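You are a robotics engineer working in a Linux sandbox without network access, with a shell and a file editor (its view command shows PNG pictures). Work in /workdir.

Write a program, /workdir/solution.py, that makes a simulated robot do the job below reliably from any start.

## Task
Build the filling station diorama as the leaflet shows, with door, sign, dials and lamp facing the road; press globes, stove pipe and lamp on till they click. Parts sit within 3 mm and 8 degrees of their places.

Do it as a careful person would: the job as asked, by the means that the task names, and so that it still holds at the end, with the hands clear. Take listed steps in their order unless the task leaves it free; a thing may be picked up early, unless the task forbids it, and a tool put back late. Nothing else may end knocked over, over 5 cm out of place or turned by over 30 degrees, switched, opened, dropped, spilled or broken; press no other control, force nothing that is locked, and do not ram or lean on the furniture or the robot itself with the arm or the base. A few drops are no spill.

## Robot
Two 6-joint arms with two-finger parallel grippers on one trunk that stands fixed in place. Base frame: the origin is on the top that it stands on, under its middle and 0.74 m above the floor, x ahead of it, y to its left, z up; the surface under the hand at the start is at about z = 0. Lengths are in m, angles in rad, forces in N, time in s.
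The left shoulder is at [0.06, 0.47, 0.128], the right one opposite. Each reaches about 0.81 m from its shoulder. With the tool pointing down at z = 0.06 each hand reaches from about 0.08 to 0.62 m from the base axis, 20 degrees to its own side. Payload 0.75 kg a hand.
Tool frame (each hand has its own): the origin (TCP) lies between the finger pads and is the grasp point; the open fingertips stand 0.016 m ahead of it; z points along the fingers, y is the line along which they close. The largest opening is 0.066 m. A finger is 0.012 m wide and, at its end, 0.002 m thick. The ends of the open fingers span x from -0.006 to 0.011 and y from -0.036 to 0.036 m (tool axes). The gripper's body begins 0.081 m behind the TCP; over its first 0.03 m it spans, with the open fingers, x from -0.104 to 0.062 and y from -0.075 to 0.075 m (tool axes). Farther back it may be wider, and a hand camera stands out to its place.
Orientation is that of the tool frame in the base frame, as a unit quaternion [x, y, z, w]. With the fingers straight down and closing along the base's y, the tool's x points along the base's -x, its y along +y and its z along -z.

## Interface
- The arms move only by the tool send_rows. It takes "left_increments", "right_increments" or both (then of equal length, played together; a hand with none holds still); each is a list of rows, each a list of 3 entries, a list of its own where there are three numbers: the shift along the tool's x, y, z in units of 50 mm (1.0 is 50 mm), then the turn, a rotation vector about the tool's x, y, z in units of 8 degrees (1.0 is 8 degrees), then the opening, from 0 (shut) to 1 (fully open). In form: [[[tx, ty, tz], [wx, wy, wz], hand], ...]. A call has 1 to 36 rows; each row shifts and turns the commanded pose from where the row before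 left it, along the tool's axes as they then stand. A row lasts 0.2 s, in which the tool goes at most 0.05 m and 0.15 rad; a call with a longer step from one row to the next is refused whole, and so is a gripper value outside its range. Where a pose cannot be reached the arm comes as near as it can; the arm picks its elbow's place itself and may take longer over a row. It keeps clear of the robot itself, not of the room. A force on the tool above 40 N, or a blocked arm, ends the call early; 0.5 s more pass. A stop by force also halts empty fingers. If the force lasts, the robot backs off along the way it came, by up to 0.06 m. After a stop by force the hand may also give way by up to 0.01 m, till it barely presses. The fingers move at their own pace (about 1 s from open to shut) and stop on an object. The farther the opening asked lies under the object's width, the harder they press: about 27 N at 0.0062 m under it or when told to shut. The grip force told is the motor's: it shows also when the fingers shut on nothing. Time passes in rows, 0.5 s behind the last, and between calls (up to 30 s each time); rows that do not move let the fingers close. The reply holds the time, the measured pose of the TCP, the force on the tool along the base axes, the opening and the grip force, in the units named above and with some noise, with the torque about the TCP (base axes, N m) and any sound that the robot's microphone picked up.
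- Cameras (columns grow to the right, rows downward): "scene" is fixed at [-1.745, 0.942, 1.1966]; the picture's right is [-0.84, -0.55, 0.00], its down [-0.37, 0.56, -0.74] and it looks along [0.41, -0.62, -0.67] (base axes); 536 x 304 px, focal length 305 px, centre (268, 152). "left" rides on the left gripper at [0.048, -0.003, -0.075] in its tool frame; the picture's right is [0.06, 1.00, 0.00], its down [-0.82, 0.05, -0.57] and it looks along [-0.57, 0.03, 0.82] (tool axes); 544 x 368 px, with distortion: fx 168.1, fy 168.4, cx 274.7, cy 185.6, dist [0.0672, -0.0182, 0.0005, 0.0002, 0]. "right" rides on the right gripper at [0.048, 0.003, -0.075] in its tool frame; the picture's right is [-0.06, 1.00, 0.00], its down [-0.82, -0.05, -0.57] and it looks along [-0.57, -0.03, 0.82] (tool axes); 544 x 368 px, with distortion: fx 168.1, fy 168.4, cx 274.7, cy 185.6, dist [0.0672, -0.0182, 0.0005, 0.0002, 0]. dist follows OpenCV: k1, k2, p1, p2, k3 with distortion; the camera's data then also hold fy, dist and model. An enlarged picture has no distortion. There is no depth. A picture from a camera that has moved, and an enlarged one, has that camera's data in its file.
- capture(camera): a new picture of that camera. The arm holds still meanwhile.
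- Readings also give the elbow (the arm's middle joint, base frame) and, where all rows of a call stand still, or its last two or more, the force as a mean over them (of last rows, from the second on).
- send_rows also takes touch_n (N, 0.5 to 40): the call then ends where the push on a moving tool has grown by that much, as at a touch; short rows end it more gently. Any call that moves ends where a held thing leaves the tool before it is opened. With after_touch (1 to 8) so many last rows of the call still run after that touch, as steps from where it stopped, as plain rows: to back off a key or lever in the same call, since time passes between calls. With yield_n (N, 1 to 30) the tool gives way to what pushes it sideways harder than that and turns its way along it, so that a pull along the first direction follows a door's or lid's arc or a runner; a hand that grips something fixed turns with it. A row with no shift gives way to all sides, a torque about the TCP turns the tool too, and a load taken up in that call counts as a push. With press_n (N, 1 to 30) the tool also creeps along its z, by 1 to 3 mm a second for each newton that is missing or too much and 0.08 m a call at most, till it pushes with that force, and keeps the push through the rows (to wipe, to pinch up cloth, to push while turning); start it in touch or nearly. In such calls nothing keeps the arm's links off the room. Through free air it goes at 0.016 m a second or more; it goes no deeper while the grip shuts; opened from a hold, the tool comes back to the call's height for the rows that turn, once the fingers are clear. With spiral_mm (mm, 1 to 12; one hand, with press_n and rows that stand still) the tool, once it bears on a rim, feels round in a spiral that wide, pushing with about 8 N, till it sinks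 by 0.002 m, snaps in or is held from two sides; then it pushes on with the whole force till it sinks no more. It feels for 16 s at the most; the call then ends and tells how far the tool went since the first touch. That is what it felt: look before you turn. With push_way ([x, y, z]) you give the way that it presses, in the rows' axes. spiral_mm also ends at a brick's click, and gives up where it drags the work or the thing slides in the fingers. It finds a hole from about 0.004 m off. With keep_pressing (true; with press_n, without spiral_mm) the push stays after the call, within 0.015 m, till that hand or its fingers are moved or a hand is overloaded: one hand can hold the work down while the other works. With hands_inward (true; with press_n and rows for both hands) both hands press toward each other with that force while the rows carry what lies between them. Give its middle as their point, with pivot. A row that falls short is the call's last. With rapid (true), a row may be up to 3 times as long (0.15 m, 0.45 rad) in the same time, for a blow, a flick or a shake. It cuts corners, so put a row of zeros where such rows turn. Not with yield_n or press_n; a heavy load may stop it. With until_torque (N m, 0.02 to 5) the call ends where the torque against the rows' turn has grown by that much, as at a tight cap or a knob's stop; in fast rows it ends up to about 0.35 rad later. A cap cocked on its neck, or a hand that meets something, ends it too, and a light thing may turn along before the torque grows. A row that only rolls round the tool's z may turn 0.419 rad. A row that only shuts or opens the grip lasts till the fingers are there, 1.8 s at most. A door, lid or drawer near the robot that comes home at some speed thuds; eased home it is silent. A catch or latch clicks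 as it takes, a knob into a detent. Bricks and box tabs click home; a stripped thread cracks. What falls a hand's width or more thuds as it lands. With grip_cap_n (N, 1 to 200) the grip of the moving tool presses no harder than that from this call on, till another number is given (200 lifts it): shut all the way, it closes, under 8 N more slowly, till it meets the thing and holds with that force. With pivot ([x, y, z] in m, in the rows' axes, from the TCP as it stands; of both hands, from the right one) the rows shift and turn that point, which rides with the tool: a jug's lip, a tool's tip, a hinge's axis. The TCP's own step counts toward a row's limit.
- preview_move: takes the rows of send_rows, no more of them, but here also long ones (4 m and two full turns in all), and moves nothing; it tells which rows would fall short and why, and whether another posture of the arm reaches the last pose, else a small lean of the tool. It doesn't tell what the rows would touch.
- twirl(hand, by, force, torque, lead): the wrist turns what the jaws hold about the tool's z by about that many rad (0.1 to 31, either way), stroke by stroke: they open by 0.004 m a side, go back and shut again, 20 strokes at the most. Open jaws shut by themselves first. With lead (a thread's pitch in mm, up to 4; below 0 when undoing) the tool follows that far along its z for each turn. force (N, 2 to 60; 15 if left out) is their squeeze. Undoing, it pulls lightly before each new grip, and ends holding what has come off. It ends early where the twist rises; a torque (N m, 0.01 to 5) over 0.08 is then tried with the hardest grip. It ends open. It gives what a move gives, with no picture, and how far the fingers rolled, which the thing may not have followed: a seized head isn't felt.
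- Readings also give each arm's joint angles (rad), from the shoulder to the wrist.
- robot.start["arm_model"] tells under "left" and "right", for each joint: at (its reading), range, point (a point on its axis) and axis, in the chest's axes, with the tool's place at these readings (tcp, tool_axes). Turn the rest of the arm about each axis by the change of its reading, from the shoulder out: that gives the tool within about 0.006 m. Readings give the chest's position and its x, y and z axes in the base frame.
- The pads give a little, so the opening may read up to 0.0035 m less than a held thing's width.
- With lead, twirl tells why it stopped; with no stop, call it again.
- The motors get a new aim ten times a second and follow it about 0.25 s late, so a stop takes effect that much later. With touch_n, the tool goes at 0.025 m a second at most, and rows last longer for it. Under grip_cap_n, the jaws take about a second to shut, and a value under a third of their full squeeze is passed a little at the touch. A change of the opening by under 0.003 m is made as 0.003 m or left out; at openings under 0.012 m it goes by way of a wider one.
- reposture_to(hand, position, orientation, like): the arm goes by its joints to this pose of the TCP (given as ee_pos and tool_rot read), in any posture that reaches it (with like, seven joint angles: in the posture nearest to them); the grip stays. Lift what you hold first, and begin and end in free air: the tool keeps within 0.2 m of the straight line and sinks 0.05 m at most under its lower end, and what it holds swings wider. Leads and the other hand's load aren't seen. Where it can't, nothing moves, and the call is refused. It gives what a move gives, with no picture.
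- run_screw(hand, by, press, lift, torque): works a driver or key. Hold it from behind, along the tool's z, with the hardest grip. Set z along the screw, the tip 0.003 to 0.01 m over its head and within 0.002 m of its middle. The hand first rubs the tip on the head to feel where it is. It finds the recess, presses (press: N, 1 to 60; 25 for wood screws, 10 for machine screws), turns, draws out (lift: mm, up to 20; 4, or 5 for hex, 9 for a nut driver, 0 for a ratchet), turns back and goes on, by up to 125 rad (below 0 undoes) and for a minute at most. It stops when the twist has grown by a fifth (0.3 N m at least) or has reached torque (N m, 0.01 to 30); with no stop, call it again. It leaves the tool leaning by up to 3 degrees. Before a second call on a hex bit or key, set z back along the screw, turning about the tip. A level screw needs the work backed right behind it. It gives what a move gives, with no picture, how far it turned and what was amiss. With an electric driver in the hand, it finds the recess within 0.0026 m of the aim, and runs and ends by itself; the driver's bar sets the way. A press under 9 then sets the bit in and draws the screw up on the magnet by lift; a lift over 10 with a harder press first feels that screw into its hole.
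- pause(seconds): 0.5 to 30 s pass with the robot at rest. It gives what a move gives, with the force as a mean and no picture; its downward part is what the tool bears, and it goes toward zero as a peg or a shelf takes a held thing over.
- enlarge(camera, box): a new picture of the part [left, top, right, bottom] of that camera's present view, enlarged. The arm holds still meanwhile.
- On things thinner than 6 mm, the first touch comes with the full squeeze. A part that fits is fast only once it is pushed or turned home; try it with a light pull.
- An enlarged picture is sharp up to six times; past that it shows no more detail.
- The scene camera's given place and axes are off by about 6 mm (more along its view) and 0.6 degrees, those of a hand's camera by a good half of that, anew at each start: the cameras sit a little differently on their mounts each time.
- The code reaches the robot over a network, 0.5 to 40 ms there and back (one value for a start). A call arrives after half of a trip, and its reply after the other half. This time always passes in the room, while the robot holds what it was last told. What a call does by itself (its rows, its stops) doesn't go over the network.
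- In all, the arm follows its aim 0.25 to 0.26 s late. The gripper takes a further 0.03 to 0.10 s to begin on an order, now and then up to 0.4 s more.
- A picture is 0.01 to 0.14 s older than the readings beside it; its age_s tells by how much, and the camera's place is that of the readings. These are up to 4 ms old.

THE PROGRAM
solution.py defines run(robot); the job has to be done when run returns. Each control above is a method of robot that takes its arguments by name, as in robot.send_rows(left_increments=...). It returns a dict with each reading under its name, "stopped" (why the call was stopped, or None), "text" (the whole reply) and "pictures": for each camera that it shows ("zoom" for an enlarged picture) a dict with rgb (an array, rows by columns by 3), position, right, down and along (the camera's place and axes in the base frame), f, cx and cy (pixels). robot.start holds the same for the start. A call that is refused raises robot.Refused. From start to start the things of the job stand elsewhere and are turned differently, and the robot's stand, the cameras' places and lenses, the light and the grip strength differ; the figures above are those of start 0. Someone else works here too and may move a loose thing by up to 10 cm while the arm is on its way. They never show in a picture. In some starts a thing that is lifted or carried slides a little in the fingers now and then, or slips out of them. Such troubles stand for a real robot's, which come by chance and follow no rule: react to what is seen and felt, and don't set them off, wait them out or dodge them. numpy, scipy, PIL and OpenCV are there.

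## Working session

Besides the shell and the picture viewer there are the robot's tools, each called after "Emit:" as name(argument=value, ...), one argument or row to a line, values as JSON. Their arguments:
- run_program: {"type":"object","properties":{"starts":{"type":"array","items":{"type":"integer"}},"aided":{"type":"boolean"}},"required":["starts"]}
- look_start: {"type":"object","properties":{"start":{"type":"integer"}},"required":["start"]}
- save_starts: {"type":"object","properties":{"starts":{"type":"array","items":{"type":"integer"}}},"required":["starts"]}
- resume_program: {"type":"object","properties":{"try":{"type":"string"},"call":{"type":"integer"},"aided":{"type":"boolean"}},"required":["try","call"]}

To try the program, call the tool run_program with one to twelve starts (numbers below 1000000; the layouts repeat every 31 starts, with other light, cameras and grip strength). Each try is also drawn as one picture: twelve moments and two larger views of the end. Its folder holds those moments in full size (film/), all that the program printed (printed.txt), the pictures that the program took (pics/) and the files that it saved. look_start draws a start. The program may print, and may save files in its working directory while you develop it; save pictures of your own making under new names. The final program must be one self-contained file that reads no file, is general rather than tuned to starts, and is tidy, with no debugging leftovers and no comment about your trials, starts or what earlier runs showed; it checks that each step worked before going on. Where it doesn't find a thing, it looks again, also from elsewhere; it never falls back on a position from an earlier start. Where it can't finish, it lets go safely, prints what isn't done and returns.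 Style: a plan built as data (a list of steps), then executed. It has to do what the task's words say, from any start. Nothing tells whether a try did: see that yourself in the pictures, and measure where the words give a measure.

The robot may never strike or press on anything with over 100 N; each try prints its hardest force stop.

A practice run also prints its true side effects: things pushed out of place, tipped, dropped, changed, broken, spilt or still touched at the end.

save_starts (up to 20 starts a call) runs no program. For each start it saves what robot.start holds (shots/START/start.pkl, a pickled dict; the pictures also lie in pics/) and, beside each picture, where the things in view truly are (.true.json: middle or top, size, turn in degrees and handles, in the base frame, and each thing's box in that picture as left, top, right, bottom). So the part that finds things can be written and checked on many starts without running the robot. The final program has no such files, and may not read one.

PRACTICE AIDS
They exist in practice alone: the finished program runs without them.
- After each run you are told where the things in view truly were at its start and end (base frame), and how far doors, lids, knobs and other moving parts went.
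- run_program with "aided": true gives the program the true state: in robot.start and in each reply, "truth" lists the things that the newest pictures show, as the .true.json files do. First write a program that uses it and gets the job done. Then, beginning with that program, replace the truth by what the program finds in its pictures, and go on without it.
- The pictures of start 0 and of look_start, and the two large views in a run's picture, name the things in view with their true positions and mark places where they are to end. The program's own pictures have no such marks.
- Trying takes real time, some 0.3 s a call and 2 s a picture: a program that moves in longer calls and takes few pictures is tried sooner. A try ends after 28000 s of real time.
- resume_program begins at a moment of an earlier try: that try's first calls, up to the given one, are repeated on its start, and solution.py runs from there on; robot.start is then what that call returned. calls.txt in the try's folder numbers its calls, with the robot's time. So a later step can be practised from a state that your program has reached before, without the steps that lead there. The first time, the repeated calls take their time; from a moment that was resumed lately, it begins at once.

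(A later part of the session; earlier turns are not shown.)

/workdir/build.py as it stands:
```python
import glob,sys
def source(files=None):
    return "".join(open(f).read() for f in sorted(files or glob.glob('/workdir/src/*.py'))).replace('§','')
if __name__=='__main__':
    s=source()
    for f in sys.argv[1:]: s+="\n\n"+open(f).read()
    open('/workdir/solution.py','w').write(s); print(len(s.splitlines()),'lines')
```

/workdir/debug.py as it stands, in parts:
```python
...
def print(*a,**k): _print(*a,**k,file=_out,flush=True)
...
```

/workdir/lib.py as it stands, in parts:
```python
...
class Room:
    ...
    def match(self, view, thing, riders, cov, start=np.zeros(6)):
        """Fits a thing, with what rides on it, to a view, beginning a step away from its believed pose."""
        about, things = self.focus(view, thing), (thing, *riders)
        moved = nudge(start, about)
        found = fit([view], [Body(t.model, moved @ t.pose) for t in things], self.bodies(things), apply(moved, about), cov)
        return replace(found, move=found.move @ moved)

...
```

```bash
cd /workdir && cat > t66.py <<'E'
import re,glob,collections,sys
d=collections.defaultdict(list)
for f in sorted(glob.glob('runs/%s_*/dbg.txt'%sys.argv[1])):
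    cur=None;n=0
    for l in open(f):
        m=re.match(r"\s*STEP \d+ t\d+ cpu \d+ (.*)",l)
        if m or l.startswith('END'):
            if cur: d[cur].append(n)
            cur=m[1] if m else None;n=0
        if l.strip().startswith('peck'): n+=1
for k,v in d.items(): print(k.ljust(22),sorted(v))
E
python t66.py '02[136]'; cat src/50_arm.py
```

```text
counter                [0, 1, 1, 1, 1, 1, 1, 1, 1, 1, 1, 1, 1, 1, 1, 1, 1, 1, 1, 1, 1, 1, 1, 1, 2, 2, 2, 2, 2, 2, 3, 3]
left side wall         [1, 1, 1, 1, 1, 1, 1, 1, 1, 1, 1, 1, 1, 1, 1, 1, 1, 1, 1, 1, 1, 1, 1, 1, 2, 2, 2, 2, 3, 4, 4, 5]
right side wall        [1, 1, 1, 1, 1, 1, 1, 1, 1, 1, 1, 1, 1, 1, 1, 1, 1, 1, 1, 1, 1, 1, 1, 1, 1, 1, 1, 2, 2, 2, 4, 4]
back wall              [1, 1, 1, 1, 1, 1, 1, 1, 1, 1, 1, 1, 1, 1, 1, 1, 1, 1, 1, 1, 2, 2, 2, 2, 2, 2, 2, 2, 3, 4, 5, 5]
shop front             [1, 1, 1, 1, 1, 1, 1, 1, 1, 1, 1, 1, 1, 1, 1, 1, 1, 1, 1, 1, 1, 1, 2, 2, 2, 2, 2, 2, 2, 2, 4, 5]
roof                   [1, 1, 1, 1, 1, 1, 1, 1, 1, 1, 1, 1, 1, 1, 1, 1, 1, 1, 1, 1, 2, 2, 2, 2, 2, 2, 3, 3, 3, 3, 8, 11]
stove pipe             [1, 1, 1, 1, 1, 1, 1, 1, 1, 1, 1, 1, 1, 1, 1, 1, 1, 1, 1, 1, 1, 1, 2, 2, 2, 2, 2, 2, 2, 2, 2, 3]
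sign                   [1, 1, 1, 1, 1, 1, 1, 1, 1, 1, 1, 1, 1, 1, 1, 1, 1, 1, 1, 1, 1, 1, 1, 1, 1, 1, 1, 1, 1, 2, 2, 3]
oil drum               [1, 1, 1, 1, 1, 1, 1, 1, 1, 1, 1, 1, 1, 1, 1, 1, 1, 1, 1, 1, 1, 1, 1, 2, 2, 2, 2, 2, 2, 2, 3, 8]
fence                  [1, 1, 1, 1, 1, 1, 1, 1, 1, 1, 1, 1, 1, 1, 1, 1, 1, 1, 1, 1, 1, 1, 1, 1, 1, 2, 2, 2, 2, 2, 2, 6]
pump island            [1, 1, 1, 1, 1, 1, 1, 1, 1, 1, 1, 1, 1, 1, 1, 1, 1, 1, 1, 1, 1, 2, 2, 2, 2, 2, 3, 3, 3, 4, 4, 7]
red pump               [1, 1, 1, 1, 1, 1, 1, 1, 1, 1, 1, 1, 1, 1, 1, 1, 1, 1, 1, 1, 1, 2, 2, 2, 2, 2, 2, 3, 4, 4, 5, 6]
yellow pump            [1, 1, 1, 1, 1, 1, 1, 1, 1, 1, 1, 1, 1, 1, 1, 1, 1, 1, 1, 1, 1, 1, 1, 1, 1, 1, 1, 2, 2, 2, 2, 4]
lamp                   [1, 1, 1, 1, 1, 1, 1, 1, 1, 1, 1, 1, 1, 1, 1, 1, 1, 1, 1, 1, 1, 2, 2, 2, 2, 2, 2, 2, 2, 5, 5, 13]
red pump's globe       [1, 1, 1, 1, 1, 1, 1, 1, 1, 1, 1, 1, 1, 1, 1, 1, 1, 1, 1, 1, 1, 1, 1, 1, 1, 1, 1, 1, 1, 1, 2, 3]
yellow pump's globe    [1, 1, 1, 1, 1, 1, 1, 1, 1, 1, 1, 1, 1, 1, 1, 1, 1, 1, 1, 1, 1, 1, 1, 1, 1, 1, 1, 2, 2, 2, 3, 8]


# ---------------------------------------------------------------- moving an arm

class Setback(Exception):
    """A step didn't go as planned; it may be tried again."""


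def line(start, end, shares):
    """Poses along the straight way from one pose to another."""
    step = gap(end, start, start[:3, 3])
    shares = np.asarray(shares)[:, None]
    return frame(Rotation.from_rotvec(shares * step[3:]).as_matrix() @ start[:3, :3], start[:3, 3] + shares * step[:3])


def eased(count):
    """Shares of a way for so many rows, with a soft start and end."""
    return 0.5 - 0.5 * np.cos(np.arange(1, count + 1) * np.pi / count)


class Arm:
    """One arm. Its joints truly stand at their readings plus an offset, some play, and a sag under load.

    `pose` is the tool's true pose as far as it is known. `lead` is how far the command lies ahead
    of the readings: friction holds each joint still till that exceeds its dead band."""
    OFFSET, PLAY, SAG = 2.2 * DEG, 0.12 * DEG, 0.02
    BEARING = 15.0

    def __init__(self, room, hand):
        self.room, self.hand, self.belief = room, hand, room.belief
        self.errors, self.mount = np.zeros((3, 6)), np.eye(4)
        joint_cov = np.diag(np.repeat([self.OFFSET, self.PLAY, self.SAG], 6) ** 2)
        self.block = self.belief.enrol(self, block_diag(joint_cov, spread(2 * MM, 0.15)))
        self.lead, self.held, self.parked = np.zeros(6), None, False
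        self.q = joints(hand, self.read_pose(room.robot.start))
        self.read(room.robot.start)
        self.asked = self.opening
        self.lens = room.robot.start["pictures"][hand]
        mounted = inv(self.read_pose(room.robot.start)) @ View(self.lens).pose
        self.camera = Thing(self.belief, None, self, self.pose @ mounted, spread(3.5 * MM, 0.35))
        self.jaws = Thing(self.belief, None, self, self.pose)

    def read_pose(self, reply):
        return frame(Rotation.from_quat(reply[self.hand + "_tool_rot"]).as_matrix(), reply[self.hand + "_ee_pos"])

    def read(self, reply):
        q = joints(self.hand, self.read_pose(reply))
        kept = np.exp(-np.abs(q - self.q).sum() / 1.5)
        play = slice(self.block.start + 6, self.block.start + 12)
        self.belief.cov[play] *= kept
        self.belief.cov[:, play] *= kept
        self.belief.cov[play, play] += (1 - kept ** 2) * self.PLAY ** 2 * np.eye(6)
        self.errors[1] *= kept
        self.q, self.opening = q, reply[self.hand + "_finger_gap"]
        self.force = np.array(reply[self.hand + "_wrist_force"])
        self.lever = forward(self.hand, q)[1][2]
        self.correct(np.zeros(24))

    def correct(self, step):
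        self.errors += step[:18].reshape(3, 6)
        self.mount = nudge(step[18:], SHOULDER[self.hand]) @ self.mount
        pose, self.jac = forward(self.hand, self.q + self.errors[0] + self.errors[1] + self.errors[2] * self.lever)
        self.pose = self.mount @ pose

    def loosen(self, angle):
        offsets = slice(self.block.start, self.block.start + 6)
        self.belief.cov[offsets, offsets] += angle ** 2 * np.eye(6)

    def loosen_mount(self):
        """Lets the arm's stand take up what the board's place, once settled on, is off by."""
        mount = slice(self.block.start + 18, self.block.stop)
        self.belief.cov[mount, mount] += spread([0.015, 0.015, 0], 0)

    def motion(self):
        jac = np.zeros((6, len(self.belief.cov)))
        by_joint = carry(-self.pose[:3, 3]) @ self.jac
        jac[:, self.block] = np.c_[by_joint, by_joint, by_joint * self.lever, carry(-SHOULDER[self.hand])]
        return jac

    def aim(self, poses):
        """The readings at which the tool truly stands at a pose, or at each of a stack."""
        q = joints(self.hand, inv(self.mount) @ poses)
        return q - self.errors[0] - self.errors[1] - self.errors[2] * forward(self.hand, q)[1][..., 2, :]

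    def reaches(self, poses):
        return slack(self.hand, joints(self.hand, inv(self.mount) @ poses) - self.errors[0])

    def above(self, pose, height):
        """The readings with the tool higher up; it leans away from the shoulder as far as it takes to get there."""
        across = unit(np.cross(pose[:3, 3] - SHOULDER[self.hand], Z))
        q = self.aim(np.array([nudge(np.r_[height * Z, lean * DEG * across], pose[:3, 3]) @ pose for lean in range(0, 41, 8)]))
        q = q[np.argmax(np.minimum(slack(self.hand, q), 0))]
        return np.clip(q, least_angles(q), HIGHEST)

    def place_at(self, q):
        """The tool's true pose at given readings."""
        return self.mount @ forward(self.hand, q + self.errors[0] + self.errors[2] * forward(self.hand, q)[1][..., 2, :])[0]

    def send(self, commands):
        """Plays rows that take the commanded joints through the given angles. Returns what stopped them, if anything."""
        poses = forward(self.hand, np.vstack([self.q + self.lead, commands]))[0]
        rows, self.parked = [], False
        for step in inv(poses[:-1]) @ poses[1:]:
            shifts, turns = step[:3, 3] / 0.05, rotvec(step) / (8 * DEG)
            pieces = int(max(norm(shifts), norm(turns)) / 0.98) + 1
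            rows += [[(spin(-turns * 8 * DEG * k / pieces) @ shifts / pieces).tolist(), (turns / pieces).tolist(),
                      float(np.clip(self.asked / WIDEST, 0, 1))] for k in range(pieces)]
        for first in range(0, len(rows), 36):
            reply = self.room.call("send_rows", **{self.hand + "_increments": rows[first:first + 36]})
            hitch = reply["stopped"] or ("out of reach" in reply["text"] and "it fell short")
            if hitch:
                break
        self.lead = np.zeros(6) if hitch else commands[-1] - self.q
        return hitch

    def follow(self, path):
        """Takes the readings through the given angles, with each command a dead band ahead."""
        sag, half = dead_band(np.vstack([self.q, path]))
        strain, commands = np.clip((self.lead - sag[0]) / half[0], -1, 1), []
        for k, move in enumerate(np.diff(np.vstack([self.q, path]), axis=0), 1):
            strain = np.clip(strain + 8 * move / half[k], -1, 1)
            commands.append(path[k - 1] + sag[k] + strain * half[k])
        hitch = self.send(np.array(commands))
        if hitch:
            raise Setback(f"the {self.hand} arm did not get there: {hitch}")
        return strain

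    def go(self, path):
        """Follows a path through free air. What the dead bands can't account for is taken as a steady pull."""
        strain = self.follow(path)
        sag, half = dead_band(self.q)
        self.lead = np.clip(self.lead, sag + np.where(strain >= 1, 0.5, -1) * half, sag + np.where(strain <= -1, -0.5, 1) * half)

    def straight(self, pose, pace):
        """The readings along the straight way to a pose, at no more than `pace` metres a row."""
        step = gap(pose, self.pose, self.pose[:3, 3])
        return self.aim(line(self.pose, pose, eased(int(1.6 * max(norm(step[:3]) / pace, norm(step[3:]) / 0.1)) + 1)))

    def glide(self, pose, pace=0.02):
        if self.reaches(pose) < -0.12:
            raise Setback(f"the {self.hand} arm cannot reach there")
        self.go(self.straight(pose, pace))

    def miss(self, pose, point):
        """The step that is left to a pose, about a point."""
        return gap(pose, self.pose, point)

    def close_in(self, pose, within, point=None, tries=6):
        """Corrects the tool's pose till a point that rides on it lies within a distance of its aim, or is held up."""
        local, before = np.zeros(3) if point is None else apply(inv(self.pose), point), np.full(6, np.inf)
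        for _ in range(tries):
            left = self.miss(pose, apply(self.pose, local))
            if norm(left[:3]) < within and norm(left[3:]) < 0.5 * DEG + 5 * within:
                break
            if left[2] < 0 and self.force[2] > self.BEARING:
                self.relax()
                break
            if norm(left[:3]) > 3.5 * MM and norm((left - before)[:3]) < 0.5 * MM:
                raise Setback(f"the {self.hand} hand is held up")
            before = left
            self.glide(pose)

    def swing(self, stops):
        """Moves joint by joint through a list of postures."""
        path = []
        for start, end in zip([self.q] + stops, stops):
            shares = np.linspace(0, 1, 21)[:, None]
            poses = forward(self.hand, start + shares * (end - start))[0]
            steps = inv(poses[:-1]) @ poses[1:]
            longest = max(np.linalg.norm(steps[:, :3, 3], axis=1).max() / 0.042, np.linalg.norm(rotvec(steps), axis=1).max() / 0.125)
            path.extend(start + eased(int(32 * longest) + 1)[:, None] * (end - start))
        self.go(np.array(path))

    def grip(self, opening):
        self.asked = opening
        self.send(np.tile(self.q + self.lead, (2, 1)))

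    def bear(self, force, point, posture):
        """Leans on what the tool touches at a point in that posture, with a force beyond the joints' friction."""
        strain = self.jac.T @ np.r_[force, np.cross(point - self.pose[:3, 3], force)] / STIFFNESS
        sag, half = dead_band(posture)
        self.send(np.linspace(self.q + self.lead, posture + sag + strain + half * np.tanh(strain / half), 4)[1:])

    def relax(self):
        self.bear(np.zeros(3), self.pose[:3, 3], self.q)
```

```bash
cd /workdir && python lg.py 026_67 462 500 v | cut -c1-200 | head -50; cat src/65_grasp.py
```

```text
obs 462 l f885 base sup 0.64 sh 0.84 n 221 step [-0.2 0.1 0.1 0 0 0 ]
obs 462 l f885 board sup 0.95 sh 0.98 n 17 step [-0.1 -0.1 0 0 0 0 ]
obs 462 l f885 oil drum sup 0.54 sh 0.79 n 113 step [-2 0.4 0.9 0 -0.2 0.2]
regain 462 t724 oil drum sup 0.54 sh 0.79 n 113 moved [-0.1 0.1 0 0 -0.2 0.2]
check 462 t724 None offset [-0.1 -0.1 0 0.2 0 0 ] sd
STEP 462 t724 cpu 188 fence
plan 462 t724 fence right 4.5 tilt 11 az 86 cam lo > tilt 12 az 92 cam lo final [0 0 30] w5 d6
obs 466 r f360 base sup 0.00 sh 0.00 n 0 step [0 0 0 0 0 0]
obs 466 r f360 board sup 0.46 sh 0.87 n 51 step [-0.2 -0.1 -0.7 -0.1 0.1 0.2]
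search 466 fence [189 87 28] up1.0 e0.47 c0.30
obs 466 r f360 fence sup 0.47 sh 0.83 n 206 step [0.1 0 -0.2 0.1 0 0.1]
confirm 466 t740 fence 0.47/0.30/0.79 0.47/0.30/0.79 moved [-1.1 0 -1.1 0.3 0.6 0.2]
mv 467 t742 3 off [0.6 -0.3 -0.1 -0.5 0.1 -0.5] F [5 20.5 0.7]
obs 468 r f327 base sup 0.00 sh 0.35 n 17 step [0 0.7 0.3 0.2 0 0 ]
obs 468 r f327 base sup 0.00 sh 0.35 n 17 step [0 0.7 0.3 0.2 0 0 ]
obs 468 r f327 board sup 0.86 sh 0.95 n 30 step [-0.1 0.1 -0.1 -0.1 0 -0.2]
search 468 fence [189 86 28] up1.0 e0.63 c0.22
obs 468 r f327 fence sup 0.68 sh 0.88 n 142 step [-0.1 0 -0.8 -0.6 0.3 -0.1]
confirm 468 t742 fence 0.47/0.30/0.79 0.63/0.22/0.81 0.46/0.30/0.79 0.63/0.21/0.81 moved [-0.8 -0.9 1 -0.3 -0.4 -0.2]
mv 469 t744 3 off [1.7 -1.2 0.4 0.3 -0.1 0.1] F [0.8 0.2 3.8]
obs 470 r f342 fence sup 0.68 sh 0.87 n 185 step [-0.1 0 0.2 -0.3 0.2 0.1]
mv 471 t745 1 off [-0.2 -0.4 -0.7 -0.1 0 0.4] F [-3.6 -17.8 -0.5]
mv 472 t747 4 off [-0.6 -0.8 -1 -0.1 0.1 0.3] F [-1.5 -5.8 3.7]
mv 473 t747 1 off [0.1 2.4 0.3 -0.1 0.2 -0.2] F [-3.9 -16 -0.8]
mv 474 t748 1 off [-0.6 -1.3 -5.4 -0.6 0 0 ] F [5.5 20.7 -1.1]
Setback: the fingers do not get round the fence.
grip 475 t749 14.0 -> 14.0 F 0.1 moved [-0.1 0.1 -1 -0.1 -0.1 0 ]
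mv 476 t751 5 off [-0.1 0.5 2.2 0.8 -0.3 -0.1] F [3 15 -4.1]
plan 476 t751 fence right 4.6 tilt 11 az 88 cam up > tilt 12 az 92 cam up final [0 0 30] w5 d6
obs 479 r f381 base sup 0.60 sh 0.71 n 33 step [1.2 -0.8 -0.3 -0.2 0 -0.1]
obs 479 r f381 board sup 0.91 sh 0.97 n 44 step [-0.6 0 1.1 0.2 0 0 ]
search 479 fence [188 76 27] up1.0 e0.40 c0.19
obs 479 r f381 fence sup 0.61 sh 0.82 n 215 step [-0.5 0.2 -1 0.4 0.5 -0.3]
confirm 479 t761 fence 0.53/0.24/0.74 0.40/0.19/0.62 moved [-1.3 0.4 -2.9 0.6 1.1 0.2]
mv 480 t763 3 off [-2 -0.6 1.6 -0.2 -0.2 -0.2] F [-3.3 -14 -1.4]
obs 481 r f289 base sup 0.00 sh 0.00 n 0 step [0 0 0 0 0 0]
obs 481 r f289 board sup 0.89 sh 0.97 n 32 step [-0.6 0.1 0 0 0 0.1]
search 481 fence [188 88 28] up1.0 e0.61 c0.16
obs 481 r f289 fence sup 0.68 sh 0.93 n 71 step [-0.1 -0.5 -1.9 -0.5 0.1 0.1]
confirm 481 t763 fence 0.53/0.24/0.76 0.61/0.16/0.83 0.54/0.26/0.70 0.61/0.16/0.83 moved [1 0.7 2.3 1.1 0.3 0.3]
mv 482 t765 3 off [0.9 1 -1.2 0.1 0 -0.1] F [-0.1 1.7 3.7]
obs 483 r f308 fence sup 0.63 sh 0.79 n 147 step [0.3 -0.3 -1 -1.5 -1.7 -0.2]
mv 484 t766 1 off [2 -0.6 -0.9 0.1 0.2 -0.1] F [-4.4 -15.3 -0.6]
mv 485 t766 1 off [-0.1 0.4 0 0 0 -0.1] F [-4 -15.7 -1 ]
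mv 486 t768 4 off [-0.7 -1 -2.8 -0.5 0.2 0.2] F [-0.8 -4 2.6]
mv 487 t768 1 off [-0.2 -0.2 -2.6 0.1 -0.1 0.2] F [4.9 19.9 -1.6]
mv 488 t769 1 off [0.1 0.3 1 0.1 0 -0.1] F [-0.2 2.3 -6.6]
grip 489 t770 0.0 -> 4.3 F 32.7 moved [0.5 0.4 -1 0 0 -0.2]
mv 490 t772 6 off [-0.1 1 1 -0.1 0.1 0.1] F [1.1 1.8 -6.5]
obs 491 r f261 fence sup 0.65 sh 0.82 n 126 step [-0.3 0.4 0.4 -0.6 0.8 0 ]


# ---------------------------------------------------------------- choosing grasps and regrasps

JAW_MARGIN = 4.5 * MM
REGRASP_COST, AWKWARD = 9.0, 7.0
SKEWS = np.array([np.r_[0, 0, 0, angle * DEG * Z] for angle in (0, 6, -6, 12, -12)]
                 + [np.r_[spin(Z * k * np.pi / 4) @ [2.5 * MM, 0, 0.5 * MM], 0, 0, 0] for k in range(8)])
EASY_ELBOW = 0.9
NEAR_SPOTS = [(0, -0.14), (-0.21, -0.05), (0.21, -0.05)]
FAR_SPOTS = [(-0.06, -0.055)] + [(side * x, y) for side in (-1, 1) for x, y in ((0.14, -0.2), (0.3, 0.1), (0.44, 0.02))]


class Grasps:
    """All grasps of a kind of part, as tool poses in its frame: [grasp, way round the part]."""

    def __init__(self, kind):
        points, rows = np.concatenate([skin(kind.model, 900)[0], kind.model.points]), []
        for (axis, point, dislike, slide), side, angle in product(kind.holds, (1, -1), np.arange(0, 360, 6) * DEG):
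            way = spin(axis * angle) @ (X if axis is Z else -Z)
            rot = np.c_[np.cross(side * axis, way), side * axis, way]
            across = np.array(point) * MM + np.outer(np.arange(-WIDEST / 2, WIDEST / 2, MM / 2), axis)
            nominal = np.sum(clearance([Body(kind.model, np.eye(4))], across) < 0) * MM / 2
            for depth in (6 * MM, 9 * MM, 12 * MM):
                contact = np.array([FINGER_MIDDLE, 0, depth])
                pose = frame(rot, np.array(point) * MM - rot @ contact)
                local = apply(inv(pose), points)
                back = FINGER_TIP - local[:, 2]
                low, high = finger_span(back)
                half = np.abs(local[:, 1])
                swept = (back > -MM) & (local[:, 0] > low) & (local[:, 0] < high) & (half < WIDEST / 2)
                at_pads = swept & (back < FINGER_TIP - depth + 4 * MM)
                width = 2 * half[at_pads].max(initial=0)
                bulge = np.max((half - FINGER_LEAN * back)[swept], initial=0) - width / 2
                opening = 2 * (half[swept].max(initial=0) + JAW_MARGIN)
                if (bulge < 0.8 * MM and width < nominal + 3 * MM and opening < WIDEST
                        and clearance([Body(HOUSING, pose)], points).min() > 4 * MM):
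                    rows.append((pose, contact, width, opening, dislike + depth / (10 * MM), slide * MM))
        poses, self.contacts, self.widths, self.openings, self.dislikes, self.slides = map(np.array, zip(*rows))
        self.poses = kind.ways_round @ poses[:, None]

    def askew(self, skew):
        """What it costs to go in askew; the fingers must still pass the part."""
        pads = apply(inv(self.poses) @ skew @ self.poses, np.array([[-4, 0, 9], [12, 0, 9]]) * MM)
        return np.where(np.abs(pads[..., 1]).max(-1) < JAW_MARGIN - 1.5 * MM, 2.5, np.inf)


grasps_of = lru_cache(None)(Grasps)


def grasp_costs(arm, kind, pose, relief, rise, seated=False):
    """How awkward each grasp of a part at that pose is for an arm that has to rise from there."""
    grasps = grasps_of(kind)
    tools = pose @ grasps.poses
    costs = np.full(tools.shape[:2], np.inf)
    tilt, cant = np.arccos(np.clip(-tools[..., 2, 2], -1, 1)), np.abs(tools[..., 2, 1])
    number, way = np.nonzero((tilt < 73 * DEG) & (cant < 0.4))
    tools = tools[number, way]
    raised = shift(z=rise) @ tools
    tools[:, 2, 3] += seated * grasps.slides[number]
    spare = np.min([arm.reaches(tools), arm.reaches(raised) + 0.05, arm.reaches(tools @ shift(z=-0.04)) + 0.05], 0)
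    number, way, tools, raised, spare = (x[spare > 0] for x in (number, way, tools, raised, spare))
    stretch = np.maximum(EASY_ELBOW - np.minimum(arm.aim(tools), arm.aim(raised))[:, 2], 0)
    stages = (0, grasps.widths), (0, grasps.openings), (-0.022, grasps.openings), (-0.045, grasps.openings)
    room = np.min([(relief.room(apply(tools @ shift(z=back), hull(w[number]))) - HULL_NEEDS).min(1) for back, w in stages], 0)
    jac = forward(arm.hand, joints(arm.hand, tools))[1]
    give = np.linalg.norm((jac[:, :3] / STIFFNESS) @ jac[:, 2, :, None], axis=(1, 2))
    cost = (grasps.dislikes[number] + (tilt[number, way] / (40 * DEG)) ** 2 + 30 * cant[number, way] ** 2
            + 0.06 / (spare + 0.03) + (stretch / 0.25) ** 2 + 4 * MM / (np.maximum(room, 0) + MM) + give / (1.5 * MM))
    costs[number, way] = np.where(room >= 0, cost, np.inf)
    return costs


def free_spots(room, relief, radius, wishes):
    """Level places with room round them, near to some that are given in the base's axes."""
    places = lattice(TABLE_AREA + [[0.06, 0.1], [-0.06, -0.1]], 0.01)
    disc = lattice([[-1, -1], [1.01, 1.01]], 0.1)
    disc = disc[np.linalg.norm(disc, axis=1) <= 1]
    ground = relief.under(places)
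    level = np.ptp(relief.under(places[:, None] + (radius + 4 * MM) * disc), axis=1) < 0.5 * MM
    free = relief.under(places[:, None] + (radius + 0.035) * disc).max(1) < ground + 12 * MM
    spots = np.c_[places, ground][level & free & (ground < 0.03)]
    wished = apply(room.base.pose, np.array([(x, y, 0) for x, y in wishes]))
    cost = np.linalg.norm(spots[:, None, :2] - wished[:, :2], axis=2) + 0.04 * (np.abs(spots[:, 2:] - room.board.pose[2, 3]) > 4 * MM)
    return spots[np.unique(cost.argmin(0))] if len(spots) else spots


def way_stations(room, part, relief, wishes, as_it_lies):
    """Poses in which a part may be set down to be gripped anew, and how much each is disliked."""
    kind, model, poses, dislikes = part.kind, part.model, [], []
    spots = free_spots(room, relief, model.radius, wishes) if wishes and not kind.racked else []
    rests = [settle(model, frame(rest, 0.3 * X - rest @ model.middle), Relief([])) for rest in kind.rests]
    for number, rest in enumerate(rests + [part.pose] * as_it_lies):
        lying = shift(*-apply(rest, model.middle)[:2], -(apply(rest, model.points)[:, 2] - model.pad).min()) @ rest
        turns = 1 if kind.turns == 0 and abs(rest[2, 2]) > 0.9 else 12
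        for spot, k in product(spots, range(turns)):
            poses.append(shift(*spot) @ turn(Z, 2 * np.pi * k / turns) @ lying)
            dislikes.append((number > 0) * (3.0 if kind.turns == 0 else 0.5) + (number == len(rests)) * 5.0
                            + 20 * max(model.high[2] * rest[2, 2] - 0.06, 0))
    return poses, np.array(dislikes)


@dataclass
class Move:
    """One carry: the grasp's number, the tool in the part's frame, and the part's first and last pose.

    In a tight spot the fingers go in askew, and move the part by `skew` as they shut."""
    arm: Arm
    number: int
    grasp: np.ndarray
    skew: np.ndarray
    origin: np.ndarray
    goal: np.ndarray
    final: bool
    cost: float
    failures: int = 0


def plan_move(room, part):
    """The first carry on the best way to a part's seat."""
    kind, relief, arms = part.kind, room.relief([part]), list(room.arms.values())
    grasps = grasps_of(kind)

    def costs_at(pose, rise=0.03, seated=False):
        return np.array([grasp_costs(arm, kind, pose, relief, rise, seated) for arm in arms])

    skews = [nudge(np.r_[step[:3] @ part.pose[:3, :3], step[3:] @ part.pose[:3, :3]], part.centre) for step in SKEWS]
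    firsts = [costs_at(part.pose, part.rise) + part.mishaps]
    if firsts[0].min() > AWKWARD and not kind.racked and part.parent is not part.host:
        firsts += [costs_at(part.pose @ skew, part.rise) + part.mishaps + grasps.askew(skew) for skew in skews[1:]]
    first = np.min(firsts, 0)
    at_seat = costs_at(part.seat, part.step.depth * MM + 0.015, True)
    for wishes, good_enough in ([], REGRASP_COST + 6), (NEAR_SPOTS, 6 * REGRASP_COST), (NEAR_SPOTS + FAR_SPOTS, np.inf):
        stations, dislikes = way_stations(room, part, relief, wishes, good_enough == np.inf)
        goals, there = [part.seat] + stations, np.array([at_seat] + [costs_at(pose) for pose in stations])
        best, beyond = there.min(-1), np.r_[0, np.full(len(stations), np.inf)]
        for _ in range(3):
            onward = (best + beyond[:, None, None]).min(0)
            beyond[1:] = (best[1:] + onward).min((1, 2)) + REGRASP_COST + dislikes
        total = first.min(-1) + best + beyond[:, None, None]
        if total.min() < good_enough or first.min() == np.inf:
            break
    goal, hand, number = np.unravel_index(total.argmin(), total.shape)
    if total.min() == np.inf:
        lose(part, "cannot be gripped and carried as it seems to lie")
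    way = first[hand, number].argmin()
    grasp, release = grasps.poses[number, [way, there[goal, hand, number].argmin()]]
    skew = skews[np.argmin([costs[hand, number, way] for costs in firsts])]
    return Move(arms[hand], number, grasp, skew, part.pose, goals[goal] @ release @ inv(grasp), goal == 0, total.min())


def shun(room, part):
    """Makes the grasp last chosen for a part, and those like it, less attractive."""
    unlike = np.linalg.norm(grasps_of(part.kind).poses - part.move.grasp, axis=(2, 3))
    same_arm = np.array([arm is part.move.arm for arm in room.arms.values()])
    part.mishaps = part.mishaps + 2.5 * same_arm[:, None, None] * np.exp(-(unlike / 0.4) ** 2)
```

```bash
cd /workdir && cp -r src src_ctx10 && python build.py debug.py x4.py && cat x4.py
```

```text
2747 lines
def run(robot):
    import traceback
    robot=Recorder(robot); room=Room(robot); VERBOSE[0]=0
    for s in PLAN: room.parts.append(Part(room,s))
    try:
        take_stock(room,set_out(room)); VERBOSE[0]=1
        for part in room.parts:
            if part.host is room.base or part.host.placed: install(room,part)
            if not part.placed: stand_clear(room)
    except Exception: print(traceback.format_exc())
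    stand_clear(room); print('END',_t(room),'cpu %.0f'%_time.process_time(),robot.spent)
    _print('missing',[p.name for p in room.parts if not p.placed])
```

Emit:
run_program(
  starts=[93,76,51,54,57,58,60,92,46,50],
)

```text
start 93: the program ran to its end; ended at 1179 s after 719 calls; force stops 0; side effects: none; picture: runs/027_start93/film.png
truly, at the start (base frame, m): shop counter middle [0.271, 0.322, 0.024], turned -171.0 degrees; brick back wall middle [0.477, 0.261, 0.047], turned -90.0 degrees; brick side wall middle [0.405, 0.286, 0.047], turned -90.0 degrees; brick side wall middle [0.333, 0.286, 0.047], turned -90.0 degrees; shop front middle [0.345, 0.166, 0.047], turned 0.0 degrees; flat roof middle [0.475, -0.284, 0.02], turned 96.0 degrees; garage sign middle [0.477, 0.151, 0.024], turned -90.0 degrees; pump island middle [0.36, -0.304, 0.019], turned 86.0 degrees; red petrol pump middle [0.162, -0.326, 0.009], turned 96.0 degrees; yellow petrol pump middle [0.249, -0.313, 0.04], turned 29.0 degrees; oil drum middle [0.267, -0.358, 0.025], turned -119.0 degrees; picket fence middle [0.247, 0.146, 0.029], turned -90.0 degrees; stove pipe middle [0.325, -0.413, 0.017], turned 108.0 degrees; pump globe middle [0.336, 0.199, 0.018], turned 69.0 degrees; pump globe middle [0.26, -0.005, 0.018], turned -153.0 degrees; street lamp middle [0.22, -0.412, 0.013], turned -174.0 degrees
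truly, at the end (base frame, m): brick side wall middle [0.416, 0.056, 0.063], turned -180.0 degrees; brick side wall middle [0.416, -0.044, 0.063], turned 0.0 degrees; shop front middle [0.385, 0.006, 0.063], turned -90.0 degrees; flat roof middle [0.416, 0.006, 0.112], turned -90.0 degrees; garage sign middle [0.385, 0.006, 0.125], turned -90.0 degrees; pump island middle [0.329, -0.114, 0.035], turned -90.0 degrees; red petrol pump middle [0.33, -0.091, 0.067], turned -90.0 degrees; yellow petrol pump middle [0.33, -0.136, 0.067], turned -90.0 degrees; oil drum middle [0.421, -0.091, 0.041], turned 61.0 degrees; picket fence middle [0.452, -0.138, 0.045], turned -90.0 degrees; stove pipe middle [0.436, -0.034, 0.129], turned 83.0 degrees; pump globe middle [0.33, -0.091, 0.104], turned 61.0 degrees; pump globe middle [0.33, -0.136, 0.104], turned 90.0 degrees; street lamp middle [0.387, -0.177, 0.078], turned -90.0 degrees; diorama base middle [0.375, -0.059, 0.059], turned -90.0 degrees; blue project board middle [0.365, -0.059, 0.01], turned -90.0 degrees
missing []

start 76: the program ran to its end; ended at 1022 s after 624 calls; force stops 0; side effects: none; picture: runs/027_start76/film.png
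truly, at the start (base frame, m): shop counter middle [0.241, 0.265, 0.024], turned -14.0 degrees; brick back wall middle [0.427, 0.261, 0.047], turned -90.0 degrees; brick side wall middle [0.355, 0.286, 0.047], turned -90.0 degrees; brick side wall middle [0.283, 0.286, 0.047], turned -90.0 degrees; shop front middle [0.295, 0.166, 0.047], turned 0.0 degrees; flat roof middle [0.407, -0.309, 0.02], turned -88.0 degrees; garage sign middle [0.427, 0.151, 0.024], turned -90.0 degrees; pump island middle [0.31, -0.304, 0.019], turned 86.0 degrees; red petrol pump middle [0.206, 0.043, 0.04], turned 43.0 degrees; yellow petrol pump middle [0.256, -0.33, 0.04], turned 122.0 degrees; oil drum middle [0.216, -0.381, 0.025], turned 12.0 degrees; picket fence middle [0.197, 0.146, 0.029], turned -90.0 degrees; stove pipe middle [0.209, -0.456, 0.013], turned -92.0 degrees; pump globe middle [0.197, -0.15, 0.018], turned 155.0 degrees; street lamp middle [0.479, -0.383, 0.013], turned 57.0 degrees; diorama base middle [0.325, -0.059, 0.059], turned -90.0 degrees
truly, at the end (base frame, m): brick side wall middle [0.366, 0.056, 0.063], turned -180.0 degrees; brick side wall middle [0.366, -0.044, 0.063], turned -180.0 degrees; shop front middle [0.335, 0.006, 0.063], turned -90.0 degrees; flat roof middle [0.366, 0.006, 0.112], turned -90.0 degrees; garage sign middle [0.335, 0.005, 0.125], turned -90.0 degrees; pump island middle [0.279, -0.114, 0.035], turned 90.0 degrees; red petrol pump middle [0.279, -0.091, 0.067], turned -90.0 degrees; yellow petrol pump middle [0.279, -0.138, 0.067], turned -90.0 degrees; oil drum middle [0.371, -0.091, 0.041], turned -127.0 degrees; picket fence middle [0.401, -0.139, 0.045], turned -90.0 degrees; stove pipe middle [0.386, -0.034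, 0.129], turned -65.0 degrees; pump globe middle [0.279, -0.091, 0.104], turned -117.0 degrees; pump globe middle [0.279, -0.138, 0.104], turned 104.0 degrees; street lamp middle [0.337, -0.177, 0.078], turned -90.0 degrees; diorama base middle [0.325, -0.059, 0.059], turned -90.0 degrees; blue project board middle [0.315, -0.059, 0.01], turned -90.0 degrees
missing []

start 51: the program ran to its end; ended at 1255 s after 835 calls; force stops 0; side effects: none; picture: runs/027_start51/film.png
truly, at the start (base frame, m): shop counter middle [0.366, 0.267, 0.024], turned -85.0 degrees; brick back wall middle [0.477, 0.261, 0.047], turned -90.0 degrees; brick side wall middle [0.405, 0.286, 0.047], turned -90.0 degrees; brick side wall middle [0.333, 0.286, 0.047], turned -90.0 degrees; shop front middle [0.345, 0.166, 0.047], turned 0.0 degrees; flat roof middle [0.457, -0.309, 0.02], turned -88.0 degrees; garage sign middle [0.477, 0.151, 0.024], turned -90.0 degrees; pump island middle [0.36, -0.304, 0.019], turned 86.0 degrees; red petrol pump middle [0.256, -0.242, 0.04], turned 130.0 degrees; yellow petrol pump middle [0.259, -0.155, 0.04], turned -177.0 degrees; oil drum middle [0.228, -0.368, 0.025], turned 139.0 degrees; picket fence middle [0.247, 0.146, 0.029], turned -90.0 degrees; stove pipe middle [0.334, -0.39, 0.017], turned 37.0 degrees; pump globe middle [0.195, -0.206, 0.009], turned 33.0 degrees; pump globe middle [0.197, 0.071, 0.009], turned 137.0 degrees; street lamp middle [0.425, -0.458, 0.014], turned 8.0 degrees
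truly, at the end (base frame, m): brick side wall middle [0.416, 0.057, 0.063], turned -180.0 degrees; brick side wall middle [0.416, -0.043, 0.063], turned -180.0 degrees; shop front middle [0.385, 0.006, 0.063], turned -90.0 degrees; flat roof middle [0.416, 0.007, 0.112], turned -90.0 degrees; garage sign middle [0.385, 0.007, 0.125], turned -90.0 degrees; pump island middle [0.329, -0.114, 0.035], turned -90.0 degrees; red petrol pump middle [0.33, -0.09, 0.067], turned -90.0 degrees; yellow petrol pump middle [0.33, -0.137, 0.067], turned -90.0 degrees; oil drum middle [0.421, -0.091, 0.041], turned -32.0 degrees; picket fence middle [0.451, -0.139, 0.045], turned -90.0 degrees; stove pipe middle [0.436, -0.033, 0.129], turned 175.0 degrees; pump globe middle [0.33, -0.137, 0.104], turned -17.0 degrees; pump globe middle [0.33, -0.09, 0.104], turned 43.0 degrees; street lamp middle [0.387, -0.177, 0.078], turned -89.0 degrees; diorama base middle [0.375, -0.059, 0.059], turned -90.0 degrees; blue project board middle [0.365, -0.059, 0.01], turned -90.0 degrees
missing []

start 54: the program ran to its end; ended at 1277 s after 842 calls; force stops 0; side effects: none; picture: runs/027_start54/film.png
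truly, at the start (base frame, m): shop counter middle [0.216, 0.279, 0.024], turned -116.0 degrees; brick back wall middle [0.477, 0.211, 0.047], turned -90.0 degrees; brick side wall middle [0.405, 0.236, 0.047], turned -90.0 degrees; brick side wall middle [0.333, 0.236, 0.047], turned -90.0 degrees; shop front middle [0.345, 0.116, 0.047], turned 0.0 degrees; flat roof middle [0.457, -0.359, 0.02], turned -88.0 degrees; garage sign middle [0.477, 0.101, 0.024], turned -90.0 degrees; pump island middle [0.342, -0.32, 0.019], turned 132.0 degrees; red petrol pump middle [0.267, -0.324, 0.04], turned -8.0 degrees; yellow petrol pump middle [0.171, -0.162, 0.011], turned -34.0 degrees; picket fence middle [0.247, 0.096, 0.029], turned -90.0 degrees; stove pipe middle [0.289, -0.47, 0.017], turned -173.0 degrees; pump globe middle [0.197, -0.302, 0.013], turned 83.0 degrees; pump globe middle [0.225, -0.352, 0.018], turned 162.0 degrees; street lamp middle [0.367, -0.414, 0.017], turned -28.0 degrees; diorama base middle [0.375, -0.109, 0.059], turned -90.0 degrees
truly, at the end (base frame, m): brick side wall middle [0.416, -0.094, 0.063], turned -180.0 degrees; brick side wall middle [0.416, 0.006, 0.063], turned 180.0 degrees; shop front middle [0.385, -0.044, 0.063], turned -90.0 degrees; flat roof middle [0.417, -0.044, 0.112], turned -90.0 degrees; garage sign middle [0.386, -0.044, 0.125], turned -90.0 degrees; pump island middle [0.329, -0.164, 0.035], turned 90.0 degrees; red petrol pump middle [0.33, -0.14, 0.067], turned -90.0 degrees; yellow petrol pump middle [0.33, -0.186, 0.067], turned -90.0 degrees; oil drum middle [0.421, -0.141, 0.041], turned 47.0 degrees; picket fence middle [0.452, -0.189, 0.045], turned -90.0 degrees; stove pipe middle [0.437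, -0.084, 0.129], turned -178.0 degrees; pump globe middle [0.33, -0.186, 0.104], turned 144.0 degrees; pump globe middle [0.33, -0.14, 0.104], turned 102.0 degrees; street lamp middle [0.387, -0.227, 0.078], turned -89.0 degrees; diorama base middle [0.375, -0.109, 0.059], turned -90.0 degrees; blue project board middle [0.365, -0.109, 0.01], turned -90.0 degrees
missing []

start 57: the program ran to its end; ended at 1091 s after 698 calls; force stops 0; side effects: none; picture: runs/027_start57/film.png
truly, at the start (base frame, m): shop counter middle [0.232, 0.395, 0.021], turned -72.0 degrees; brick back wall middle [0.427, 0.311, 0.047], turned -90.0 degrees; brick side wall middle [0.355, 0.336, 0.047], turned -90.0 degrees; brick side wall middle [0.283, 0.336, 0.047], turned -90.0 degrees; shop front middle [0.295, 0.216, 0.047], turned 0.0 degrees; flat roof middle [0.158, -0.274, 0.019], turned -178.0 degrees; garage sign middle [0.427, 0.201, 0.024], turned -90.0 degrees; pump island middle [0.395, -0.271, 0.019], turned -49.0 degrees; red petrol pump middle [0.262, -0.258, 0.04], turned 163.0 degrees; yellow petrol pump middle [0.208, -0.164, 0.04], turned -60.0 degrees; oil drum middle [0.447, -0.449, 0.012], turned -4.0 degrees; picket fence middle [0.197, 0.196, 0.029], turned -90.0 degrees; stove pipe middle [0.324, -0.426, 0.008], turned 101.0 degrees; street lamp middle [0.376, -0.36, 0.017], turned -126.0 degrees; diorama base middle [0.325, -0.009, 0.059], turned -90.0 degrees; blue project board middle [0.315, -0.009, 0.01], turned -90.0 degrees
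truly, at the end (base frame, m): brick side wall middle [0.366, 0.006, 0.063], turned 180.0 degrees; brick side wall middle [0.366, 0.106, 0.063], turned 0.0 degrees; shop front middle [0.335, 0.056, 0.063], turned -90.0 degrees; flat roof middle [0.366, 0.056, 0.112], turned -90.0 degrees; garage sign middle [0.335, 0.056, 0.125], turned -90.0 degrees; pump island middle [0.279, -0.064, 0.035], turned -90.0 degrees; red petrol pump middle [0.279, -0.041, 0.067], turned -90.0 degrees; yellow petrol pump middle [0.28, -0.087, 0.067], turned -90.0 degrees; oil drum middle [0.371, -0.041, 0.041], turned -139.0 degrees; picket fence middle [0.401, -0.089, 0.045], turned -90.0 degrees; stove pipe middle [0.386, 0.016, 0.129], turned -76.0 degrees; pump globe middle [0.28, -0.087, 0.104], turned 107.0 degrees; pump globe middle [0.279, -0.041, 0.104], turned 106.0 degrees; street lamp middle [0.336, -0.128, 0.078], turned -88.0 degrees
missing []

start 58: the program ran to its end; ended at 1179 s after 769 calls; force stops 0; side effects: none; picture: runs/027_start58/film.png
truly, at the start (base frame, m): shop counter middle [0.253, 0.293, 0.024], turned -15.0 degrees; brick back wall middle [0.477, 0.311, 0.047], turned -90.0 degrees; brick side wall middle [0.405, 0.336, 0.047], turned -90.0 degrees; brick side wall middle [0.333, 0.336, 0.047], turned -90.0 degrees; shop front middle [0.345, 0.216, 0.047], turned 0.0 degrees; flat roof middle [0.457, -0.259, 0.02], turned -88.0 degrees; garage sign middle [0.477, 0.201, 0.024], turned -90.0 degrees; pump island middle [0.36, -0.254, 0.019], turned 86.0 degrees; red petrol pump middle [0.254, -0.201, 0.04], turned -118.0 degrees; yellow petrol pump middle [0.265, -0.253, 0.04], turned -176.0 degrees; oil drum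 middle [0.308, -0.368, 0.025], turned -91.0 degrees; picket fence middle [0.247, 0.196, 0.029], turned -90.0 degrees; stove pipe middle [0.52, -0.343, 0.013], turned 142.0 degrees; pump globe middle [0.353, 0.178, 0.018], turned -56.0 degrees; pump globe middle [0.254, -0.133, 0.018], turned 100.0 degrees; street lamp middle [0.224, -0.386, 0.014], turned -82.0 degrees
truly, at the end (base frame, m): brick side wall middle [0.416, 0.106, 0.063], turned 180.0 degrees; brick side wall middle [0.416, 0.006, 0.063], turned -180.0 degrees; shop front middle [0.385, 0.056, 0.063], turned -90.0 degrees; flat roof middle [0.416, 0.056, 0.112], turned -90.0 degrees; garage sign middle [0.384, 0.056, 0.125], turned -90.0 degrees; pump island middle [0.329, -0.064, 0.035], turned -90.0 degrees; red petrol pump middle [0.33, -0.041, 0.067], turned -90.0 degrees; yellow petrol pump middle [0.329, -0.087, 0.067], turned -90.0 degrees; oil drum middle [0.421, -0.041, 0.041], turned 112.0 degrees; picket fence middle [0.451, -0.089, 0.045], turned -90.0 degrees; stove pipe middle [0.436, 0.016, 0.129], turned 123.0 degrees; pump globe middle [0.33, -0.041, 0.104], turned 100.0 degrees; pump globe middle [0.329, -0.087, 0.104], turned 88.0 degrees; street lamp middle [0.387, -0.127, 0.078], turned -90.0 degrees
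missing []

start 60: the program ran to its end; ended at 1165 s after 712 calls; force stops 0; side effects: none; picture: runs/027_start60/film.png
truly, at the start (base frame, m): shop counter middle [0.438, 0.314, 0.024], turned -73.0 degrees; brick back wall middle [0.477, 0.311, 0.047], turned -90.0 degrees; brick side wall middle [0.405, 0.336, 0.047], turned -90.0 degrees; brick side wall middle [0.333, 0.336, 0.047], turned -90.0 degrees; shop front middle [0.345, 0.216, 0.047], turned 0.0 degrees; flat roof middle [0.457, -0.259, 0.02], turned -88.0 degrees; garage sign middle [0.477, 0.201, 0.024], turned -90.0 degrees; pump island middle [0.36, -0.254, 0.019], turned 86.0 degrees; red petrol pump middle [0.288, -0.275, 0.04], turned 168.0 degrees; yellow petrol pump middle [0.158, -0.231, 0.009], turned -82.0 degrees; oil drum middle [0.269, -0.396, 0.025], turned -102.0 degrees; picket fence middle [0.247, 0.196, 0.029], turned -90.0 degrees; stove pipe middle [0.469, -0.48, 0.008], turned 109.0 degrees; pump globe middle [0.251, -0.023, 0.018], turned -3.0 degrees; pump globe middle [0.239, -0.142, 0.018], turned -42.0 degrees; street lamp middle [0.485, -0.35, 0.017], turned 111.0 degrees
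truly, at the end (base frame, m): brick side wall middle [0.416, 0.006, 0.063], turned -180.0 degrees; shop front middle [0.385, 0.056, 0.063], turned -90.0 degrees; flat roof middle [0.416, 0.057, 0.112], turned -90.0 degrees; garage sign middle [0.385, 0.057, 0.125], turned -90.0 degrees; pump island middle [0.33, -0.064, 0.035], turned -90.0 degrees; red petrol pump middle [0.33, -0.041, 0.067], turned -90.0 degrees; yellow petrol pump middle [0.33, -0.087, 0.067], turned -90.0 degrees; oil drum middle [0.421, -0.041, 0.041], turned 107.0 degrees; picket fence middle [0.451, -0.089, 0.045], turned -90.0 degrees; stove pipe middle [0.436, 0.017, 0.129], turned -113.0 degrees; pump globe middle [0.33, -0.087, 0.104], turned 77.0 degrees; pump globe middle [0.33, -0.041, 0.104], turned 60.0 degrees; street lamp middle [0.387, -0.127, 0.078], turned -90.0 degrees
missing []

start 92: the program ran to its end; ended at 1022 s after 632 calls; force stops 0; side effects: none; picture: runs/027_start92/film.png
truly, at the start (base frame, m): shop counter middle [0.209, 0.345, 0.021], turned 138.0 degrees; brick back wall middle [0.427, 0.261, 0.047], turned -90.0 degrees; brick side wall middle [0.355, 0.286, 0.047], turned -90.0 degrees; brick side wall middle [0.283, 0.286, 0.047], turned -90.0 degrees; shop front middle [0.295, 0.166, 0.047], turned 0.0 degrees; flat roof middle [0.407, -0.309, 0.02], turned -88.0 degrees; garage sign middle [0.427, 0.151, 0.024], turned -90.0 degrees; pump island middle [0.31, -0.304, 0.019], turned 86.0 degrees; oil drum middle [0.274, -0.441, 0.025], turned 67.0 degrees; picket fence middle [0.197, 0.146, 0.029], turned -90.0 degrees; street lamp middle [0.466, -0.442, 0.013], turned 20.0 degrees; diorama base middle [0.325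, -0.059, 0.059], turned -90.0 degrees; blue project board middle [0.315, -0.059, 0.01], turned -90.0 degrees; diorama leaflet middle [0.601, -0.035, 0.133], turned -90.0 degrees
truly, at the end (base frame, m): brick side wall middle [0.367, 0.055, 0.063], turned 180.0 degrees; brick side wall middle [0.367, -0.044, 0.063], turned 179.0 degrees; shop front middle [0.335, 0.005, 0.063], turned -90.0 degrees; flat roof middle [0.367, 0.006, 0.112], turned -90.0 degrees; garage sign middle [0.336, 0.006, 0.125], turned -90.0 degrees; pump island middle [0.28, -0.114, 0.035], turned 90.0 degrees; red petrol pump middle [0.28, -0.091, 0.067], turned -90.0 degrees; yellow petrol pump middle [0.28, -0.137, 0.067], turned -90.0 degrees; oil drum middle [0.371, -0.091, 0.041], turned -5.0 degrees; picket fence middle [0.401, -0.14, 0.045], turned -90.0 degrees; stove pipe middle [0.387, -0.034, 0.129], turned -166.0 degrees; pump globe middle [0.28, -0.137, 0.104], turned 10.0 degrees; pump globe middle [0.28, -0.091, 0.104], turned 60.0 degrees; street lamp middle [0.337, -0.177, 0.078], turned -90.0 degrees; diorama base middle [0.325, -0.059, 0.059], turned -90.0 degrees; blue project board middle [0.315, -0.059, 0.01], turned -90.0 degrees
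missing []

start 46: the program ran to its end; ended at 1280 s after 792 calls; force stops 0; side effects: none; picture: runs/027_start46/film.png
truly, at the start (base frame, m): shop counter middle [0.238, 0.406, 0.01], turned 6.0 degrees; brick back wall middle [0.477, 0.311, 0.047], turned -90.0 degrees; brick side wall middle [0.405, 0.336, 0.047], turned -90.0 degrees; brick side wall middle [0.333, 0.336, 0.047], turned -90.0 degrees; shop front middle [0.345, 0.216, 0.047], turned 0.0 degrees; flat roof middle [0.464, -0.249, 0.02], turned 94.0 degrees; garage sign middle [0.477, 0.201, 0.024], turned -90.0 degrees; pump island middle [0.342, -0.23, 0.019], turned 49.0 degrees; red petrol pump middle [0.234, -0.176, 0.04], turned 76.0 degrees; yellow petrol pump middle [0.231, -0.124, 0.04], turned -48.0 degrees; oil drum middle [0.258, -0.33, 0.025], turned -58.0 degrees; picket fence middle [0.247, 0.196, 0.029], turned -90.0 degrees; stove pipe middle [0.404, -0.45, 0.008], turned 67.0 degrees; pump globe middle [0.224, 0.261, 0.018], turned 85.0 degrees; pump globe middle [0.249, -0.243, 0.018], turned -67.0 degrees; street lamp middle [0.222, -0.378, 0.013], turned -141.0 degrees
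truly, at the end (base frame, m): shop counter middle [0.419, 0.057, 0.04], turned -90.0 degrees; brick side wall middle [0.417, 0.106, 0.063], turned -180.0 degrees; brick side wall middle [0.417, 0.006, 0.063], turned -180.0 degrees; shop front middle [0.385, 0.057, 0.063], turned -90.0 degrees; flat roof middle [0.417, 0.056, 0.112], turned -90.0 degrees; garage sign middle [0.386, 0.055, 0.125], turned -90.0 degrees; pump island middle [0.329, -0.064, 0.035], turned 90.0 degrees; red petrol pump middle [0.33, -0.041, 0.067], turned -90.0 degrees; yellow petrol pump middle [0.33, -0.086, 0.067], turned -90.0 degrees; oil drum middle [0.421, -0.041, 0.041], turned 139.0 degrees; picket fence middle [0.452, -0.088, 0.045], turned -90.0 degrees; stove pipe middle [0.437, 0.016, 0.129], turned 173.0 degrees; pump globe middle [0.33, -0.086, 0.104], turned 0.0 degrees; pump globe middle [0.33, -0.041, 0.104], turned 105.0 degrees; street lamp middle [0.387, -0.127, 0.078], turned -89.0 degrees
missing []

start 50: the program ran to its end; ended at 1117 s after 698 calls; force stops 0; side effects: none; picture: runs/027_start50/film.png
truly, at the start (base frame, m): shop counter middle [0.204, 0.334, 0.021], turned 174.0 degrees; brick back wall middle [0.477, 0.311, 0.047], turned -90.0 degrees; brick side wall middle [0.405, 0.336, 0.047], turned -90.0 degrees; brick side wall middle [0.333, 0.336, 0.047], turned -90.0 degrees; shop front middle [0.345, 0.216, 0.047], turned 0.0 degrees; flat roof middle [0.435, -0.286, 0.02], turned -1.0 degrees; garage sign middle [0.477, 0.201, 0.024], turned -90.0 degrees; pump island middle [0.317, -0.179, 0.019], turned 178.0 degrees; red petrol pump middle [0.244, -0.098, 0.04], turned -18.0 degrees; yellow petrol pump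 middle [0.281, -0.236, 0.04], turned 63.0 degrees; oil drum middle [0.311, -0.366, 0.025], turned 129.0 degrees; picket fence middle [0.247, 0.196, 0.029], turned -90.0 degrees; stove pipe middle [0.43, -0.354, 0.017], turned 24.0 degrees; pump globe middle [0.225, -0.201, 0.018], turned -110.0 degrees; pump globe middle [0.325, 0.168, 0.018], turned -162.0 degrees; street lamp middle [0.225, -0.387, 0.009], turned 59.0 degrees
truly, at the end (base frame, m): brick side wall middle [0.416, 0.007, 0.063], turned -180.0 degrees; shop front middle [0.385, 0.056, 0.063], turned -90.0 degrees; flat roof middle [0.417, 0.056, 0.112], turned -90.0 degrees; garage sign middle [0.386, 0.055, 0.125], turned -90.0 degrees; pump island middle [0.329, -0.064, 0.035], turned 90.0 degrees; red petrol pump middle [0.329, -0.041, 0.067], turned -90.0 degrees; yellow petrol pump middle [0.329, -0.087, 0.067], turned -90.0 degrees; oil drum middle [0.421, -0.041, 0.041], turned -32.0 degrees; picket fence middle [0.451, -0.089, 0.045], turned -90.0 degrees; stove pipe middle [0.437, 0.016, 0.129], turned 106.0 degrees; pump globe middle [0.329, -0.041, 0.104], turned -121.0 degrees; pump globe middle [0.329, -0.087, 0.104], turned 1.0 degrees; street lamp middle [0.387, -0.127, 0.078], turned -89.0 degrees
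missing []
```

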